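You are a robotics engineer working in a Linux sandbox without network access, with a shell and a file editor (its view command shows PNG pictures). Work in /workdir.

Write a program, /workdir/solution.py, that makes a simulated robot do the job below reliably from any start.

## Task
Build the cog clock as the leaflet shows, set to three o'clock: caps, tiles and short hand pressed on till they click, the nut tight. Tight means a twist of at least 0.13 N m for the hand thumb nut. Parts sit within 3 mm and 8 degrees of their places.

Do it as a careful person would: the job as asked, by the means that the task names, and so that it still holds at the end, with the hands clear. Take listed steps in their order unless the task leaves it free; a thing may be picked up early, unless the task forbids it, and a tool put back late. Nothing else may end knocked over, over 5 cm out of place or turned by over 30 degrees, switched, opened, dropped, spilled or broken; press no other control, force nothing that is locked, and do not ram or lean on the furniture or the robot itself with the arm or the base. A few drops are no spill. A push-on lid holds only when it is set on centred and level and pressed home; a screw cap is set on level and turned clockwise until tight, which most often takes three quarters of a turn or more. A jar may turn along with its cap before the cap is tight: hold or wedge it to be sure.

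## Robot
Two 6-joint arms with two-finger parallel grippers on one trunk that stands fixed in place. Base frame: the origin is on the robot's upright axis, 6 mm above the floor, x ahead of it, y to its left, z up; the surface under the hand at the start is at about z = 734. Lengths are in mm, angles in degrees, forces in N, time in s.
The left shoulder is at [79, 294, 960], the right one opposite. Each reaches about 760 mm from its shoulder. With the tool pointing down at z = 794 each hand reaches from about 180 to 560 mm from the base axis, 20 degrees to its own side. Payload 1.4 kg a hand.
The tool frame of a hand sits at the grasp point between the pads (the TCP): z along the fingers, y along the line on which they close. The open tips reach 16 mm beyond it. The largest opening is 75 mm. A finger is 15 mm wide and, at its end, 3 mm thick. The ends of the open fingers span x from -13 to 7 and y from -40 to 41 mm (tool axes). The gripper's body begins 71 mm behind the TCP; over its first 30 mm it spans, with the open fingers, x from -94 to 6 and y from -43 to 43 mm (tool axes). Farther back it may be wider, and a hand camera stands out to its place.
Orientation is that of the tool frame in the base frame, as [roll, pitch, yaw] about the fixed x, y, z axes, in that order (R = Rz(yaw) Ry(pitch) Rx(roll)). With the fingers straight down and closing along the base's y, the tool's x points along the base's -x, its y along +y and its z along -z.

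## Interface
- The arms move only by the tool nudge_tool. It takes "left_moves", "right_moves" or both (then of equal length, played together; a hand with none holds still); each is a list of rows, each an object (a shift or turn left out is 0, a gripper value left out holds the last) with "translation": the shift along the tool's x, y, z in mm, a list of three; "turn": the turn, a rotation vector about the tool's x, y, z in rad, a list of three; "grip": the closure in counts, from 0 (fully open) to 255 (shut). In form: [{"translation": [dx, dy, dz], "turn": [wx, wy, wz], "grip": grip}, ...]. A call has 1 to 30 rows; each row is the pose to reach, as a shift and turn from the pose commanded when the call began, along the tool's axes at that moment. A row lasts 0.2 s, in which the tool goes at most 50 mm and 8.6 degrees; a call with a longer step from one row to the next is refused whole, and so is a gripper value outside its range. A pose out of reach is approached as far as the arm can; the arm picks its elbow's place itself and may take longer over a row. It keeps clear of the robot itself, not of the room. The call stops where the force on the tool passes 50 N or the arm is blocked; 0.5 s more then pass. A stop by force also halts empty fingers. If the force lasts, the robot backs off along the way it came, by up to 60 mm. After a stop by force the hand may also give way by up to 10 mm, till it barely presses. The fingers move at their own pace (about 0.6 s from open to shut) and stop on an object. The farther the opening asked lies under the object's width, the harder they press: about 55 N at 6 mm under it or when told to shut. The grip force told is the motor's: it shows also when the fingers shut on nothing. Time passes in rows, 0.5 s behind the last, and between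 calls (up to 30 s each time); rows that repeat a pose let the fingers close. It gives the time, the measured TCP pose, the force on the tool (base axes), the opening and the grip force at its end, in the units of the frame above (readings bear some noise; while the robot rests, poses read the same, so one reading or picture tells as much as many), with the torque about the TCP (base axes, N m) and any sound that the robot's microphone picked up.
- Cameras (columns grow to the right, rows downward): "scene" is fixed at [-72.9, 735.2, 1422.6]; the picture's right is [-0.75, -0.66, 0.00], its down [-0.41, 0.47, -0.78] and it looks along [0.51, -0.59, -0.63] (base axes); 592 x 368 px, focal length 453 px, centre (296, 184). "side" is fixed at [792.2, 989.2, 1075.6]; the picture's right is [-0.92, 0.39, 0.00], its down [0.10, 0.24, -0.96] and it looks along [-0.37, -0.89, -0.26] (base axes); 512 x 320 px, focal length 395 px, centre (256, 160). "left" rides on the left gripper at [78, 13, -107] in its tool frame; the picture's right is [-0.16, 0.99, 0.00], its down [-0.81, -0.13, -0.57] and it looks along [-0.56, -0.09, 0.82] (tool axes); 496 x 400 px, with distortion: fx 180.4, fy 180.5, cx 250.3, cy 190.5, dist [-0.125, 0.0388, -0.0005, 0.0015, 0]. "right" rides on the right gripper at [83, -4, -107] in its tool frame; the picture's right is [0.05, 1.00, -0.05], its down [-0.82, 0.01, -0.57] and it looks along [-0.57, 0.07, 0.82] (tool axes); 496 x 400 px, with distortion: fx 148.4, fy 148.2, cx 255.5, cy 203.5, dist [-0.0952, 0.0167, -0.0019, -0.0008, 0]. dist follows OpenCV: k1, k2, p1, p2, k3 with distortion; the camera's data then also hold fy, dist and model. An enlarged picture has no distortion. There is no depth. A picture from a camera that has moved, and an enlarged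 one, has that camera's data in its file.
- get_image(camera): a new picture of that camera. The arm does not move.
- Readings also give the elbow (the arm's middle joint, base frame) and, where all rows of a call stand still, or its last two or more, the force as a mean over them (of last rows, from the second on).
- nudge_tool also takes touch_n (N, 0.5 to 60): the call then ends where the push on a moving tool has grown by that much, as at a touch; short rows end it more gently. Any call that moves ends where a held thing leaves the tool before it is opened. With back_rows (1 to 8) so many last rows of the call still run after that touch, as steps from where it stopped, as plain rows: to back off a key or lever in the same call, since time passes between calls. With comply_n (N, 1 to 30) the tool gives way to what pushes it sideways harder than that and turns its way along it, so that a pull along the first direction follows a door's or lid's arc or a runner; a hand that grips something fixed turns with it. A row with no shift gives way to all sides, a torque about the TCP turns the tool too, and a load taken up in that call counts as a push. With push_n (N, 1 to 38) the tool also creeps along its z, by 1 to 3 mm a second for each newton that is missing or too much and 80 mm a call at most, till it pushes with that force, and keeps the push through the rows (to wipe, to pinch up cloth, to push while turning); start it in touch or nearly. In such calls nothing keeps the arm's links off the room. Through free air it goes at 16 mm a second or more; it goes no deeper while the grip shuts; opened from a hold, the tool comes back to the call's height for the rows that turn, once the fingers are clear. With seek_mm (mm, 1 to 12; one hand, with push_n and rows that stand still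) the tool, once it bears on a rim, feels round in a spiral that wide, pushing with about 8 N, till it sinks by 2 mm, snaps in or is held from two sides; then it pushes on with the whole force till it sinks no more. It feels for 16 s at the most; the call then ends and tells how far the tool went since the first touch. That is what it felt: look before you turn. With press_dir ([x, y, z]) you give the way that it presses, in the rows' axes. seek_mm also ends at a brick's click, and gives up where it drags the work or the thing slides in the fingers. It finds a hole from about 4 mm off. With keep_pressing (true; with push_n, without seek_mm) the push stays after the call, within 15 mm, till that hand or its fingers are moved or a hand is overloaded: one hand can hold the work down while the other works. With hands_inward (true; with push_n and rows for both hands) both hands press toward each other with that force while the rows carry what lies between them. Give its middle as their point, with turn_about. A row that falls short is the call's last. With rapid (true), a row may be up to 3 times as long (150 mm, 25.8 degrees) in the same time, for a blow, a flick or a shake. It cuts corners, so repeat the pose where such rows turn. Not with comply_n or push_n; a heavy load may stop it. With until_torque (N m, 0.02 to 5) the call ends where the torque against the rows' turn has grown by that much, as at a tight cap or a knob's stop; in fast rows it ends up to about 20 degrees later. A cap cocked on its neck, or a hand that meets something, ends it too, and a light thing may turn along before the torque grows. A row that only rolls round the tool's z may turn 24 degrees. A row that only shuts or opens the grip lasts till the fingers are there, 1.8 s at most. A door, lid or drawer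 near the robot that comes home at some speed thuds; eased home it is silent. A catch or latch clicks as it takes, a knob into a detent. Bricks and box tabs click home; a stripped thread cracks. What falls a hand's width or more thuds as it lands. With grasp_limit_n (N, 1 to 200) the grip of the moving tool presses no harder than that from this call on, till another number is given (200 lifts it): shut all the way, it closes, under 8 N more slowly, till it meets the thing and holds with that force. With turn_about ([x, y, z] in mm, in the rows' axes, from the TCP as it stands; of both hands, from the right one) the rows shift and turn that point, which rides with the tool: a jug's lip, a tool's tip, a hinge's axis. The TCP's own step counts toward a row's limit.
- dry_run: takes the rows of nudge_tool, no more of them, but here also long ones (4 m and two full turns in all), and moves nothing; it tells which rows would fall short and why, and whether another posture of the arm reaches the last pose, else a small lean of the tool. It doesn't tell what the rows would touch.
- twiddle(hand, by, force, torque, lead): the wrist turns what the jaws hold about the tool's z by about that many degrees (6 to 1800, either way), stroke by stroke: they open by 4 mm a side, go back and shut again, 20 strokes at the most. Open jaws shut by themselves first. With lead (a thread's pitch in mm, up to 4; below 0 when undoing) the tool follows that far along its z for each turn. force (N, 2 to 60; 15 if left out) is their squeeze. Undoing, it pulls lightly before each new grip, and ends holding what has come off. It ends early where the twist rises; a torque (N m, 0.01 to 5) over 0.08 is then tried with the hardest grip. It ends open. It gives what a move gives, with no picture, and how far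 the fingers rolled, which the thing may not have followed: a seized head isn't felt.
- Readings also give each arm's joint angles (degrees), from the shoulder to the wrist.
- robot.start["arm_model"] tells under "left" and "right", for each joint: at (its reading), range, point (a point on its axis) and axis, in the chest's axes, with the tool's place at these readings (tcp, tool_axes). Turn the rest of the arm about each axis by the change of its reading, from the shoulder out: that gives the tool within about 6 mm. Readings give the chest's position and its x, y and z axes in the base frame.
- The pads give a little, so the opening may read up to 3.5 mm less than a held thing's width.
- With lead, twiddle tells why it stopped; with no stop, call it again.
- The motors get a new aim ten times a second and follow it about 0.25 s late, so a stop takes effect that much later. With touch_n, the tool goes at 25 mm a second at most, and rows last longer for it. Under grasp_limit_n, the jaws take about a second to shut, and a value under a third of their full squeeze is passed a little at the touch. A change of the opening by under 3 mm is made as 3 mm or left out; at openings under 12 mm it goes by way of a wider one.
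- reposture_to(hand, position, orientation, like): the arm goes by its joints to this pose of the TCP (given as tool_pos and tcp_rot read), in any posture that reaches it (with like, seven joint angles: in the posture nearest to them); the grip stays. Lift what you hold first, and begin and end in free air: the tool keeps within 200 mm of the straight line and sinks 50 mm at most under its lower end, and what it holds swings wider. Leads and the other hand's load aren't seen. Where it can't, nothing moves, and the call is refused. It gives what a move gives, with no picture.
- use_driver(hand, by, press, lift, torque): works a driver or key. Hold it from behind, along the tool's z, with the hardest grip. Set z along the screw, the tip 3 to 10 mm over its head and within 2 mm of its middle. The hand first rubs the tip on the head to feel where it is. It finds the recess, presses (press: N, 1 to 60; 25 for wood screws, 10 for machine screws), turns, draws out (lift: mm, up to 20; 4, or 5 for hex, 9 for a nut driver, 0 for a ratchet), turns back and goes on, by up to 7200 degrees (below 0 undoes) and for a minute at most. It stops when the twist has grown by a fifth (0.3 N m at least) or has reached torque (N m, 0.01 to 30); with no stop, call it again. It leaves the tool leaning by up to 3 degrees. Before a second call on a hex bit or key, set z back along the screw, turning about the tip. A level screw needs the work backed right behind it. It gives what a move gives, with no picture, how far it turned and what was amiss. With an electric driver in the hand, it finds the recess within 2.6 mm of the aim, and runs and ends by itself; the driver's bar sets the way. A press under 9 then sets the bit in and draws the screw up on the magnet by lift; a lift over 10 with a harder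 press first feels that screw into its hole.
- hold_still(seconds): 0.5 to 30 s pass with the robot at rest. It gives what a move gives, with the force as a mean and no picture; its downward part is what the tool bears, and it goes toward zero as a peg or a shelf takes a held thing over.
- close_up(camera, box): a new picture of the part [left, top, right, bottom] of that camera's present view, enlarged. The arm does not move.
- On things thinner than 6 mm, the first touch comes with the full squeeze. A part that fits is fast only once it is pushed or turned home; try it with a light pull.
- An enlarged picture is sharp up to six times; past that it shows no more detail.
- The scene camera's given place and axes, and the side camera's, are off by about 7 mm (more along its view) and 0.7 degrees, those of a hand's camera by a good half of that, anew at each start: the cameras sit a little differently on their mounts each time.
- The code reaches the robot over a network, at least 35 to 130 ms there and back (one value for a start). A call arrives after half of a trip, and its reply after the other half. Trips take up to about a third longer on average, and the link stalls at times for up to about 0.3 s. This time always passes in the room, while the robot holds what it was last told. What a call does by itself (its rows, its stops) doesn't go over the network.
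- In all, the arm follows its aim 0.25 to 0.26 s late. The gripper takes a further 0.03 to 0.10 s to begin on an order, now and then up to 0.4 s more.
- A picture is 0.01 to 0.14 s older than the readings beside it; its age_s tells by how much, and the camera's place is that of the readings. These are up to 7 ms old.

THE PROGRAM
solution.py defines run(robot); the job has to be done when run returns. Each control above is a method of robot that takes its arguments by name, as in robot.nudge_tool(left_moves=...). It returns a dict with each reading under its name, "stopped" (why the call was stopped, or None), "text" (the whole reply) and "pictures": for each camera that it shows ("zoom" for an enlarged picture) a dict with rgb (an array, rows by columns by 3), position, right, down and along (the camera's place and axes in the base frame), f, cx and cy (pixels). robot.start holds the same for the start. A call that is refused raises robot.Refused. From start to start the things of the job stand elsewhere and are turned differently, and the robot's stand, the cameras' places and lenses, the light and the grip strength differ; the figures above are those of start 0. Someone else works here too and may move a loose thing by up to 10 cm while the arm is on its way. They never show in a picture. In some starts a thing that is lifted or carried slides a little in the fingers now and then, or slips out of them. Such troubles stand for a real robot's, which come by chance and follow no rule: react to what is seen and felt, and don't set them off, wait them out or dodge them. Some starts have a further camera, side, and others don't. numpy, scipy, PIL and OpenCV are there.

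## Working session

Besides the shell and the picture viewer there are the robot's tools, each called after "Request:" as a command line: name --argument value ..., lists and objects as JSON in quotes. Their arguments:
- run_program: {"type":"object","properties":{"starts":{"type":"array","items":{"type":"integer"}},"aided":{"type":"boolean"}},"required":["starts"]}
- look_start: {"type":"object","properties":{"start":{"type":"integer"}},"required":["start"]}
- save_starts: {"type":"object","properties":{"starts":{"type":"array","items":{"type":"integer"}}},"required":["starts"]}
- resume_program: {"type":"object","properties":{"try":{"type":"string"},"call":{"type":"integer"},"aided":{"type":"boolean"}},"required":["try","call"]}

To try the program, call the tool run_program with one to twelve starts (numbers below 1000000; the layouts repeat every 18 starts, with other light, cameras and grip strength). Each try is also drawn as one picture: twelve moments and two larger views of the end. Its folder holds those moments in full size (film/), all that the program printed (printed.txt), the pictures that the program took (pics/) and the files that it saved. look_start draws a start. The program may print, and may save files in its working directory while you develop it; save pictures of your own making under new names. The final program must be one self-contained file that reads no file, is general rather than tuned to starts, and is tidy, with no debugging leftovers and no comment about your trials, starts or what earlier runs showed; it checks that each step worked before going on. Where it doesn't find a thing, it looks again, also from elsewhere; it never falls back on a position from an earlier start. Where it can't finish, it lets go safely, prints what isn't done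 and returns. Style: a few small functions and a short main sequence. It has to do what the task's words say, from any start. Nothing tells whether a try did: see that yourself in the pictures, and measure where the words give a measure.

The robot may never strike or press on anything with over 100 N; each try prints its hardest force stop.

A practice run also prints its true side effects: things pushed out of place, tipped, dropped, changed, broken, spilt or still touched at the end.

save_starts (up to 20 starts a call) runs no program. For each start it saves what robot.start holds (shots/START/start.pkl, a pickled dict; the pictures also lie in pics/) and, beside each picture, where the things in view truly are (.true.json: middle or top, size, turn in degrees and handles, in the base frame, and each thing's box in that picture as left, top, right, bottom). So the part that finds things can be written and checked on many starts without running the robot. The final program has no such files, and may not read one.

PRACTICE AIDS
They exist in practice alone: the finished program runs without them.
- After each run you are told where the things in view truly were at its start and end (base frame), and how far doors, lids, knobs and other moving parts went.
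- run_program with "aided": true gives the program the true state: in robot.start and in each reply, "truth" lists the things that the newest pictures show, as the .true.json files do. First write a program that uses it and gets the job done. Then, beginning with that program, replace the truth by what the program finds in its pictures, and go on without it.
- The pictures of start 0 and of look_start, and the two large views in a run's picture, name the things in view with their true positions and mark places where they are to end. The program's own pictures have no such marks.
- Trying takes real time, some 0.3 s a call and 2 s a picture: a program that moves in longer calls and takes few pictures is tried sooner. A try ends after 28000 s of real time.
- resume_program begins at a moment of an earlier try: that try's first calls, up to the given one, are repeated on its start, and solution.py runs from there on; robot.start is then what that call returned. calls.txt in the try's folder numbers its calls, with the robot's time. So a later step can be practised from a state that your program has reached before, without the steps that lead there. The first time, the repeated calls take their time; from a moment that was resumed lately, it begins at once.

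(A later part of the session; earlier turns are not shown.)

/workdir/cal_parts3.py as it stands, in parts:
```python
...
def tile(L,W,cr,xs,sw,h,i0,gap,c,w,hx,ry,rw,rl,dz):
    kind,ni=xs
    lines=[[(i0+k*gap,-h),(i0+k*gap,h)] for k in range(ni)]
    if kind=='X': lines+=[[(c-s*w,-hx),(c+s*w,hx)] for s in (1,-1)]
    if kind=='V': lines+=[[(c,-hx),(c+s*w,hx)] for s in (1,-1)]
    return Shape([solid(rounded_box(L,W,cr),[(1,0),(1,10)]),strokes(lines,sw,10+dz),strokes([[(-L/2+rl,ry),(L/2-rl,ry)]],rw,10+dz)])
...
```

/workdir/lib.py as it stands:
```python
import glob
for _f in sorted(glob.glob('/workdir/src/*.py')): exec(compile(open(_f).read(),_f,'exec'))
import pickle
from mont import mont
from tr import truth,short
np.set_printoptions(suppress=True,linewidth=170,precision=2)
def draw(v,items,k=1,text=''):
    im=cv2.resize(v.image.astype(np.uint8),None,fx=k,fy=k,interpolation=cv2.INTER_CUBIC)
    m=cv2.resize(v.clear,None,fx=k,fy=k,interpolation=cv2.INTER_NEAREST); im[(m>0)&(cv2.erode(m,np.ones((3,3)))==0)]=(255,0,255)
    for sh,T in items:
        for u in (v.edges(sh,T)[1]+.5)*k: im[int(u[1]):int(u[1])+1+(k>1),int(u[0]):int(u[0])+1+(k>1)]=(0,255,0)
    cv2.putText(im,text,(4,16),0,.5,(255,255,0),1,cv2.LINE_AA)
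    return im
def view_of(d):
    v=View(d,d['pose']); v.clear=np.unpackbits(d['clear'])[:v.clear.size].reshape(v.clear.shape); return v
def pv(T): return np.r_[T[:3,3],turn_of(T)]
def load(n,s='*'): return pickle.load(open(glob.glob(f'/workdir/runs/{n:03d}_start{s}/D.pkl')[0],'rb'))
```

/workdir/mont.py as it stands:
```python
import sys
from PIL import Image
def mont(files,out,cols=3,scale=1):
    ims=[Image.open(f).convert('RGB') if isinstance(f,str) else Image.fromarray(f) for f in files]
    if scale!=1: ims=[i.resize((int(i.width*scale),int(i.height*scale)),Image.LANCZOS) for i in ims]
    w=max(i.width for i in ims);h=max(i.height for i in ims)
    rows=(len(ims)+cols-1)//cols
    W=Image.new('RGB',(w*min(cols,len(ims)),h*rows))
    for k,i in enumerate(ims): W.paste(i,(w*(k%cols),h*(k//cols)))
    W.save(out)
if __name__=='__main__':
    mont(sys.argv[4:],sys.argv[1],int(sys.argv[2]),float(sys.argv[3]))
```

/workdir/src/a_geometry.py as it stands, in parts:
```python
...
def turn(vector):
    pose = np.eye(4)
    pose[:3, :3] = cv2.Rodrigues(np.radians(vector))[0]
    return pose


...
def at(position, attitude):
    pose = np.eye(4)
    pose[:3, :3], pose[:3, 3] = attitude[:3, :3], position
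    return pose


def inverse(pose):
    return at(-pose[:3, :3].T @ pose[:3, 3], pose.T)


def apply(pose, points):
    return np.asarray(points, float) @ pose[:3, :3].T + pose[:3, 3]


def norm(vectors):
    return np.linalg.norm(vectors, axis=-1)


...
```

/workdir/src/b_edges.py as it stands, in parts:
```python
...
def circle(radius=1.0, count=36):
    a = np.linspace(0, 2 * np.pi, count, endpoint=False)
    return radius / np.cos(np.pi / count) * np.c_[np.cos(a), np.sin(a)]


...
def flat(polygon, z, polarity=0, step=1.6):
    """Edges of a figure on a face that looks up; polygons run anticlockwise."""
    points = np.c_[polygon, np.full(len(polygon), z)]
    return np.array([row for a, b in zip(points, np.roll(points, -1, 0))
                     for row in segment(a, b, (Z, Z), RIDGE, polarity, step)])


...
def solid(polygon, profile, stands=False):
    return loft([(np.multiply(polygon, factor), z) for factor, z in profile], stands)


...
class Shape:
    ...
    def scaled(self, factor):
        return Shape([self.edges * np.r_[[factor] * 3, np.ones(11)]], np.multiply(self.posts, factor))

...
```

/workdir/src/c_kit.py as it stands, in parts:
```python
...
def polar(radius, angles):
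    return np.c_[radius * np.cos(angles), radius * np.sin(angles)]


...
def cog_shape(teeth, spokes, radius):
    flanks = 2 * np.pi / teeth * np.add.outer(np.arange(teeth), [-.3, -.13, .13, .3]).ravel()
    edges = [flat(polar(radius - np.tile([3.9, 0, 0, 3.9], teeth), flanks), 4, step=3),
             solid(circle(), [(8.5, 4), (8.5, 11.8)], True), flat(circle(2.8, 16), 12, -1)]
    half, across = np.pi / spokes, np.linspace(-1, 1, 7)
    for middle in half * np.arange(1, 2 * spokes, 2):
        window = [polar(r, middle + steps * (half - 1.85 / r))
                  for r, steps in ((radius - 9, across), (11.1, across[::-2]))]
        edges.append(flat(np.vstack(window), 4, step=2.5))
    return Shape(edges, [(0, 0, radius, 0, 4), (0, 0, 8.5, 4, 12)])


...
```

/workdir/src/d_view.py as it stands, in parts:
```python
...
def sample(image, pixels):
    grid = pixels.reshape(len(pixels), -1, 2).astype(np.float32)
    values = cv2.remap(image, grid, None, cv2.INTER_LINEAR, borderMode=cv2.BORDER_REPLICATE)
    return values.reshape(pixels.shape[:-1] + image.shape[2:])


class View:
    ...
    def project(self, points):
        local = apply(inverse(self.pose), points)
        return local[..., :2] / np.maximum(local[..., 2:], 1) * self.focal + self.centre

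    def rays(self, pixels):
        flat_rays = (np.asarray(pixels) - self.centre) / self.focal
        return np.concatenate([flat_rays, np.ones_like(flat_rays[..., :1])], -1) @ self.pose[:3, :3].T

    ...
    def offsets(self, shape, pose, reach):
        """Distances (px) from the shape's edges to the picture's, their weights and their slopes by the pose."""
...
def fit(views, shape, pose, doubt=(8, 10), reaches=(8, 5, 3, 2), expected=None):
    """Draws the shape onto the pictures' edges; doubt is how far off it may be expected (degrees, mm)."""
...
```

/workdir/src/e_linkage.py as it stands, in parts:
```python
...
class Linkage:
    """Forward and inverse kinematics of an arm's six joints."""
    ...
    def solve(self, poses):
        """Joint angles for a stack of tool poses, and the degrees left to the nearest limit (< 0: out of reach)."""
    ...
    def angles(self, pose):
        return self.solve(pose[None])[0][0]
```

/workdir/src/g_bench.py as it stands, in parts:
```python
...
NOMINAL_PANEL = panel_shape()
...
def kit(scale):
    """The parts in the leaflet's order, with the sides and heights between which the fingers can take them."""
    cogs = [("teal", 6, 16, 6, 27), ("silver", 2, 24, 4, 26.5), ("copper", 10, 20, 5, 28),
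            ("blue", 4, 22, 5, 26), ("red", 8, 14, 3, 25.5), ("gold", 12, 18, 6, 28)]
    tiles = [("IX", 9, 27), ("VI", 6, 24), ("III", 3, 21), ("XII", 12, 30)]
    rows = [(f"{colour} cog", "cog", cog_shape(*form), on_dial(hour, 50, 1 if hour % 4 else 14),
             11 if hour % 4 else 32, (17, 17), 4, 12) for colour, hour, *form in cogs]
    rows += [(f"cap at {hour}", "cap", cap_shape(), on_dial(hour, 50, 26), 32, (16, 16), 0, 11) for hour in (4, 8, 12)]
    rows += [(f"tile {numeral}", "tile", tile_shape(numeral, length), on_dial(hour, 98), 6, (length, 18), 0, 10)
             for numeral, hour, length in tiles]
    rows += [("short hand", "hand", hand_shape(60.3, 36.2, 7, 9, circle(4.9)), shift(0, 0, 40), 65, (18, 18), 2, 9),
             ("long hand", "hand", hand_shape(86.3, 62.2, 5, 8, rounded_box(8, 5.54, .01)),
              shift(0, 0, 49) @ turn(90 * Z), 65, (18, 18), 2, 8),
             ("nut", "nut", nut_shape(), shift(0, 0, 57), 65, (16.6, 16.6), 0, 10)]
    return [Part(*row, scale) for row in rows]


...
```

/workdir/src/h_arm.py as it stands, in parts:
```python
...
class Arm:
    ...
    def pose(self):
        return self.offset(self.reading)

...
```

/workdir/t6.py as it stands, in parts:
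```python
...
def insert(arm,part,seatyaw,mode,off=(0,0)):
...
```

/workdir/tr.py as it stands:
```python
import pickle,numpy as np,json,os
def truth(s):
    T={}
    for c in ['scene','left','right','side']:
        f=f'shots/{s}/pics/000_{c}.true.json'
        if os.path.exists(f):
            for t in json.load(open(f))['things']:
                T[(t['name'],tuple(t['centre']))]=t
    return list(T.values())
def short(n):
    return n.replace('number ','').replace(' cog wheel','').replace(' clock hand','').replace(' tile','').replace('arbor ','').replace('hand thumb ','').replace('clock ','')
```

View /workdir/v/a.png

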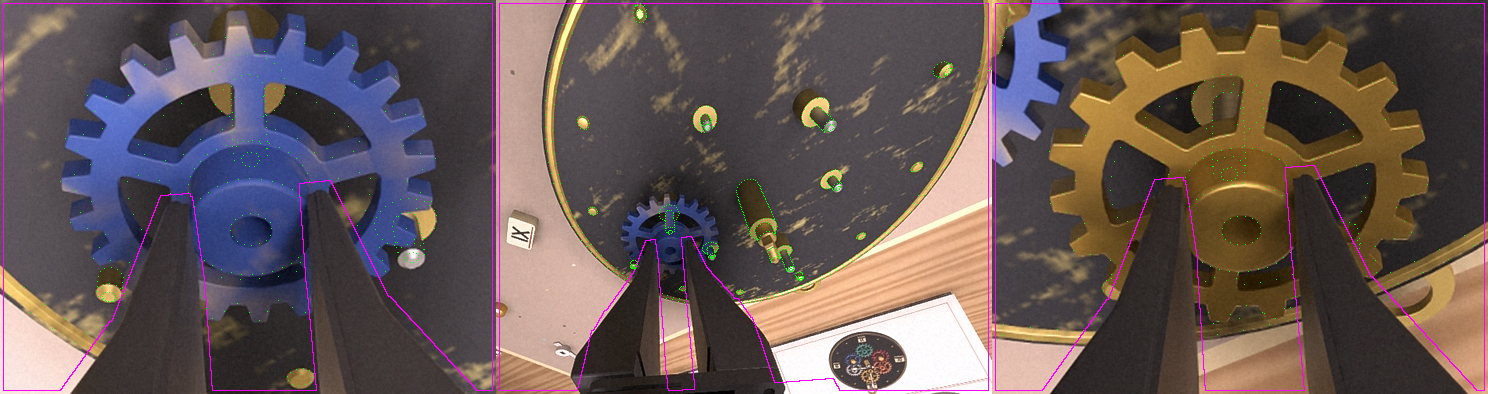

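```bash
cd /workdir && cat > an5.py <<'EOF'
from lib import *
D=load(12,4); sc=D[0]['scale']; K=kit(sc); sh=NOMINAL_PANEL.scaled(sc); ims=[]
v,w=view_of(D[17]),view_of(D[18]); pan=fit([w],sh,D[18]['panel'],(1,3))
print(pv(v.pose),pv(w.pose),v.centre,w.centre,v.focal,w.focal)
px=np.dstack(np.meshgrid(np.arange(496.),np.arange(394.)))
warp=sample(w.image,w.project(w.pose[:3,3]+v.rays(px)*100)).astype(np.uint8)
a=draw(w,[(sh,pan)],2)
mont([a,np.vstack([warp,D[17]['rgb']])],'v/a.png',2)
EOF
python3 an5.py; python3 -c "
from PIL import Image
i=Image.open('/workdir/v/a.png'); i.crop((0,0,1490,788)).save('/workdir/v/a.png')"
```

```text
[328.05  76.84 935.03 121.39  53.27  27.37] [328.05  76.84 935.03 121.39  53.28  27.38] [272.  398.4] [179.3 293.7] 1063.9 275.6
```

View /workdir/v/a.png

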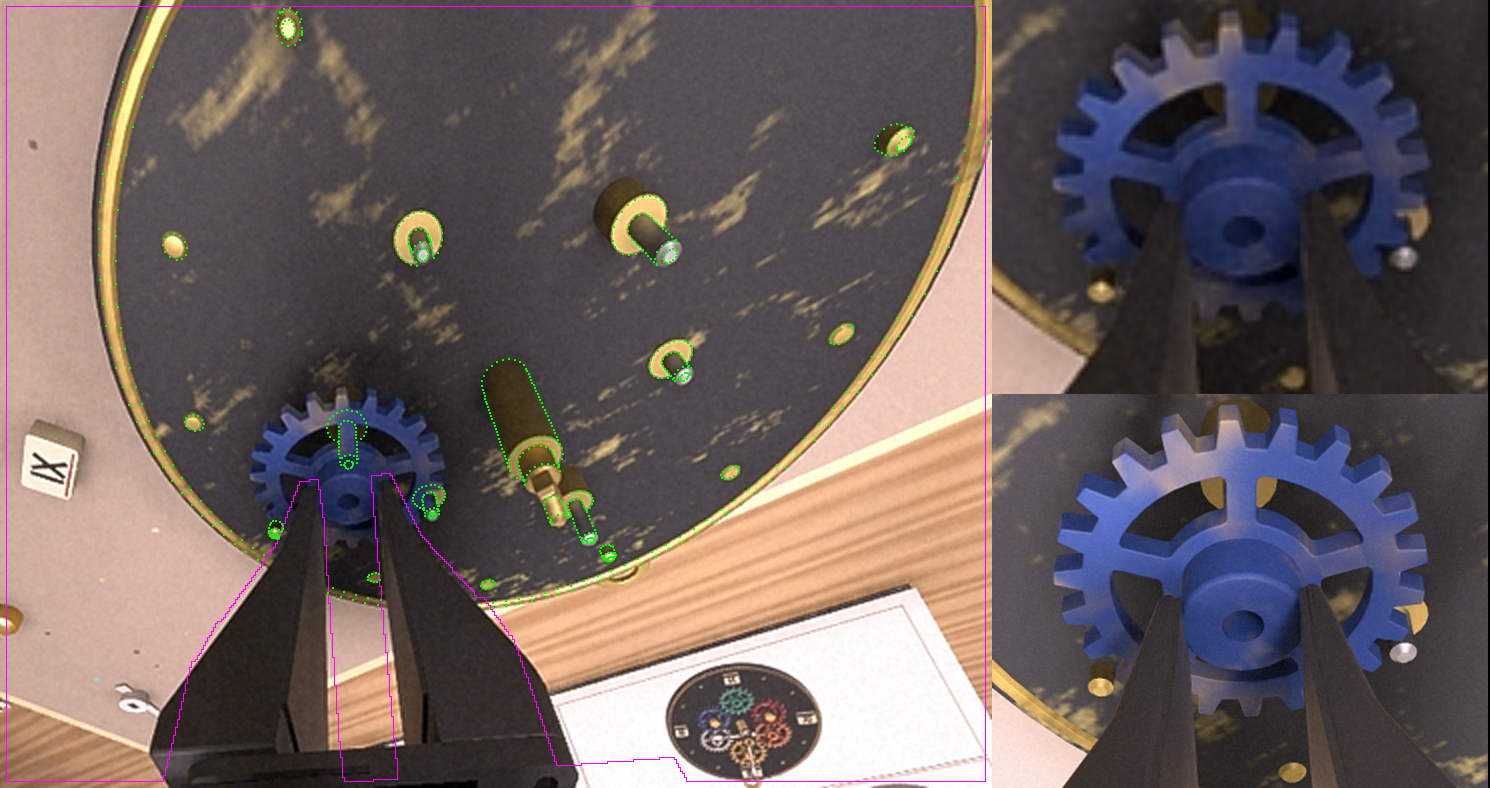

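```bash
cd /workdir && cat >> lib.py <<'EOF'
def refit(obs,par,keys,reaches=(8,6,6,4,4,3,3,3,2,2,2)):
    """obs: list of [view, maker(par)->Shape, pose]; fits par[keys] and all poses"""
    for reach in reaches:
        m=len(keys); n=m+6*len(obs); H=np.diag([1.]*m+[.05]*(n-m)); b=np.zeros(n); st=[]
        for g,(v,mk,P) in enumerate(obs):
            sh=mk(par); off,w,sl=v.offsets(sh,P,reach); pts=v.edges(sh,P)[0]
            idx=norm(apply(P,sh.edges[:,:3])[None]-pts[:,None]).argmin(1); J=np.zeros((len(pts),n))
            for j,k in enumerate(keys):
                e2=mk({**par,k:par[k]+1e-5}).edges
                if len(e2)==len(sh.edges): J[:,j]=((e2-sh.edges)[idx,:3]@P[:3,:3].T*sl[:,3:]).sum(1)/1e-5
            J[:,m+6*g:][:,:6]=sl; H+=J.T@(J*w[:,None]); b+=J.T@(w*off); st.append(np.median(abs(off)))
        x=np.linalg.solve(H,b)
        for j,k in enumerate(keys): par[k]+=x[j]
        for g,o in enumerate(obs): y=x[m+6*g:]; o[2]=at(o[2][:3,3]+y[3:6],turn(y[:3])@o[2])
    print({k:round(float(v),2) for k,v in par.items()},np.array(st)); return par
EOF
cat > an6.py <<'EOF'
from lib import *
def cog(teeth,spokes,radius,p):
    flanks = 2 * np.pi / teeth * np.add.outer(np.arange(teeth), [-p['fa']/10, -p['fb']/10, p['fb']/10, p['fa']/10]).ravel()
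    edges = [flat(polar(radius - np.tile([p['td'], 0, 0, p['td']], teeth), flanks), 4, step=3),
             solid(circle(), [(p['hub'], 4), (p['hub'], p['hh'])], True), flat(circle(p['hole'], 16), p['ht'], -1)]
    half, across = np.pi / spokes, np.linspace(-1, 1, 7)
    for middle in half * np.arange(1, 2 * spokes, 2):
        window = [polar(r, middle + steps * (half - p['sw'] / r)) for r, steps in ((radius - p['wo'], across), (p['wi'], across[::-2]))]
        edges.append(flat(np.vstack(window), 4, step=2.5))
    return Shape(edges, [(0, 0, radius, 0, 4), (0, 0, p['hub'], 4, 11.5)]).scaled(sc)
D=load(12,4); sc=D[0]['scale']; K=kit(sc)
for form,k,I in (((22,5,27),3,(12,13,17)),((18,6,29),5,(23,24,28,30))):
    par=dict(fa=3,fb=1.3,td=4,hub=8.8,hh=11.8,hole=2.9,ht=12,sw=1.9,wo=9.3,wi=11.5); obs=[]
    for i in I:
        v=view_of(D[i]); P=fit([v],K[k].shape,D[i]['tool']@D[i+1]['hold'],(3,5)); P[:3,3]+=.036*(P[:3,3]-v.pose[:3,3])
        obs.append([v,lambda p:cog(*form,p),P])
    refit(obs,par,list(par)); j=I[-1]+1
    pan=fit([view_of(D[j])],NOMINAL_PANEL.scaled(sc),D[j]['panel'],(1,3)); print(pv(inverse(pan@K[k].seat)@obs[-1][2]))
EOF
python3 an6.py
python3 - <<'EOF'
import sys; sys.path.insert(0,'/workdir')
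from lib import *
import glob
f=glob.glob('/workdir/runs/008_*/D.pkl'); print(f); D=pickle.load(open(f[0],'rb')); st=f[0].split('start')[1].split('/')[0]
s=pickle.load(open(f'/workdir/shots/{st}/start.pkl','rb')); k=Linkage(s['arm_model']['left'],s['chest position'])
for j in (1,3):
    E=[d for d in D if d['tag']==f'ramp{j}']; c=np.array([k.angles(d['cmd']) for d in E]); r=np.array([k.angles(d['T']) for d in E]); print(j,(c-c[0])[:,j]);print((r-c)[:,j]); print('other',(r-c)[:,2])
for t in ('none','d1','d2'):
    E=[d for d in D if d['tag']==t]; e=np.array([k.angles(d['T'])-k.angles(d['cmd']) for d in E]); print(t,e.mean(0),e.std(0))
EOF
```

```text
{'fa': 3.09, 'fb': 1.42, 'td': 4.0, 'hub': 8.93, 'hh': 11.68, 'hole': 2.95, 'ht': 12.25, 'sw': 2.0, 'wo': 9.22, 'wi': 11.64} [0.2  0.27 0.26]
[ 1.8   1.93 18.33  0.03  0.31 88.04]
{'fa': 3.08, 'fb': 1.41, 'td': 4.01, 'hub': 8.85, 'hh': 11.91, 'hole': 2.94, 'ht': 12.14, 'sw': 2.0, 'wo': 8.96, 'wi': 11.57} [0.28 0.22 0.18 0.23]
[ -0.49   0.38   0.2    0.75   0.9  173.38]
['/workdir/runs/008_start9/D.pkl']
1 [ 0.   0.1  0.2  0.3  0.4  0.5  0.6  0.7  0.8  0.9  1.   1.1  1.2  1.3  1.4  1.3  1.2  1.1  1.   0.9  0.8  0.7  0.6  0.5  0.4  0.3  0.2  0.1  0.  -0.1 -0.2 -0.3 -0.4]
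[-0.18 -0.05 -0.04 -0.23 -0.2  -0.46 -0.47  0.06 -0.12 -0.12 -0.13 -0.26 -0.36 -0.15 -0.12 -0.02  0.08  0.03  0.15  0.32  0.29  0.48  0.5   0.37  0.49  0.59  0.61  0.74
  0.74  0.48  0.6   0.58  0.53]
other [ 0.51 -0.14 -0.23  0.18  0.01  0.64  0.71 -0.15 -0.03 -0.    0.01  0.14  0.14  0.    0.03 -0.1  -0.1  -0.12 -0.19 -0.53 -0.19 -0.51 -0.44 -0.12 -0.24 -0.24 -0.32 -0.57
 -0.43 -0.36 -0.39 -0.31 -0.36]
3 [ 0.   0.1  0.2  0.3  0.4  0.5  0.6  0.7  0.8  0.9  1.   1.1  1.2  1.3  1.4  1.3  1.2  1.1  1.   0.9  0.8  0.7  0.6  0.5  0.4  0.3  0.2  0.1  0.  -0.1 -0.2 -0.3 -0.4]
[-0.15 -0.24 -0.28 -0.34 -0.47 -0.61 -0.41 -0.19 -0.32 -0.47 -0.55 -0.65 -0.25 -0.1  -0.22 -0.16 -0.08  0.08  0.35  0.38  0.35  0.45  0.59  0.69  0.82  0.92  0.81  0.93
  0.43  0.29  0.23  0.35  0.35]
other [ 0.14  0.38  0.31  0.28  0.6   0.39  0.03 -0.13 -0.    0.17  0.48  0.48 -0.34 -0.46 -0.19 -0.18 -0.14 -0.46 -0.66 -0.23 -0.13 -0.13 -0.24 -0.26 -0.42 -0.42 -0.33 -0.38
  0.    0.09  0.15  0.11  0.11]
none [-0.    0.02  0.23 -0.08 -0.27  0.3 ] [0.14 0.16 0.43 0.43 0.35 0.14]
d1 [ 0.03 -0.07  0.28 -0.14  0.1   0.18] [0.07 0.11 0.18 0.09 0.14 0.18]
d2 [ 0.02 -0.13  0.22 -0.18  0.04  0.05] [0.06 0.1  0.15 0.1  0.05 0.11]
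```

```bash
cd /workdir && python3 - <<'EOF'
s=open('src/c_kit.py').read()
s=s.replace("[-.3, -.13, .13, .3]","[-.308, -.141, .141, .308]").replace("[3.9, 0, 0, 3.9]","[4, 0, 0, 4]").replace("[(8.5, 4), (8.5, 11.8)], True), flat(circle(2.8, 16), 12, -1)","[(8.9, 4), (8.9, 11.8)], True), flat(circle(2.95, 16), 12.2, -1)")
s=s.replace("half - 1.85 / r","half - 2 / r").replace("(radius - 9, across), (11.1,","(radius - 9.1, across), (11.6,").replace("(0, 0, 8.5, 4, 12)","(0, 0, 8.9, 4, 12)")
open('src/c_kit.py','w').write(s)
s=open('src/g_bench.py').read()
for a,b in (("6, 27)","6, 28)"),("4, 26.5)","4, 27.5)"),("20, 5, 28)","20, 5, 29)"),("5, 26)","5, 27)"),("3, 25.5)","3, 26.5)"),("18, 6, 28)","18, 6, 29)"),("(17, 17)","(18, 18)")): assert a in s,a; s=s.replace(a,b)
open('src/g_bench.py','w').write(s)
EOF
grep -n "teal\|blue" src/g_bench.py
cat > an7.py <<'EOF'
from lib import *
ims=[]
for st in (0,2,3,4,5,8):
    D=load(11,st); E=[d for d in D if d['tag']=='wide']; pan=E[0]['panel']; sc=E[0]['scale']
    gx,gy=np.meshgrid(np.arange(-440,440,1.1),np.arange(300,-240,-1.1)); G=apply(pan,np.dstack([gx,gy,0*gx-28*sc]))
    out=np.zeros(gx.shape+(3,),np.uint8); best=np.full(gx.shape,1e9)
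    for d in E:
        v=view_of(d); px=v.project(G); c=norm(G-d['centre'])+1e4*(sample(v.clear,px)==0); m=(c<best)&(c<1e4); out[m]=sample(v.image,px)[m]; best[m]=c[m]
    for k,col in ((sc,(0,255,0)),):
        cv2.rectangle(out,(int((440-370*k)/1.1),int((300-150*k)/1.1)),(int((440+370*k)/1.1),int((300+150*k)/1.1)),col,1)
    cv2.putText(out,f'{st} {sc:.3f}',(4,16),0,.5,(255,255,0)); ims.append(out)
mont(ims,'v/a.png',2,.9)
EOF
python3 an7.py
```

```text
21:    cogs = [("teal", 6, 16, 6, 28), ("silver", 2, 24, 4, 27.5), ("copper", 10, 20, 5, 29),
22:            ("blue", 4, 22, 5, 27), ("red", 8, 14, 3, 26.5), ("gold", 12, 18, 6, 29)]
```

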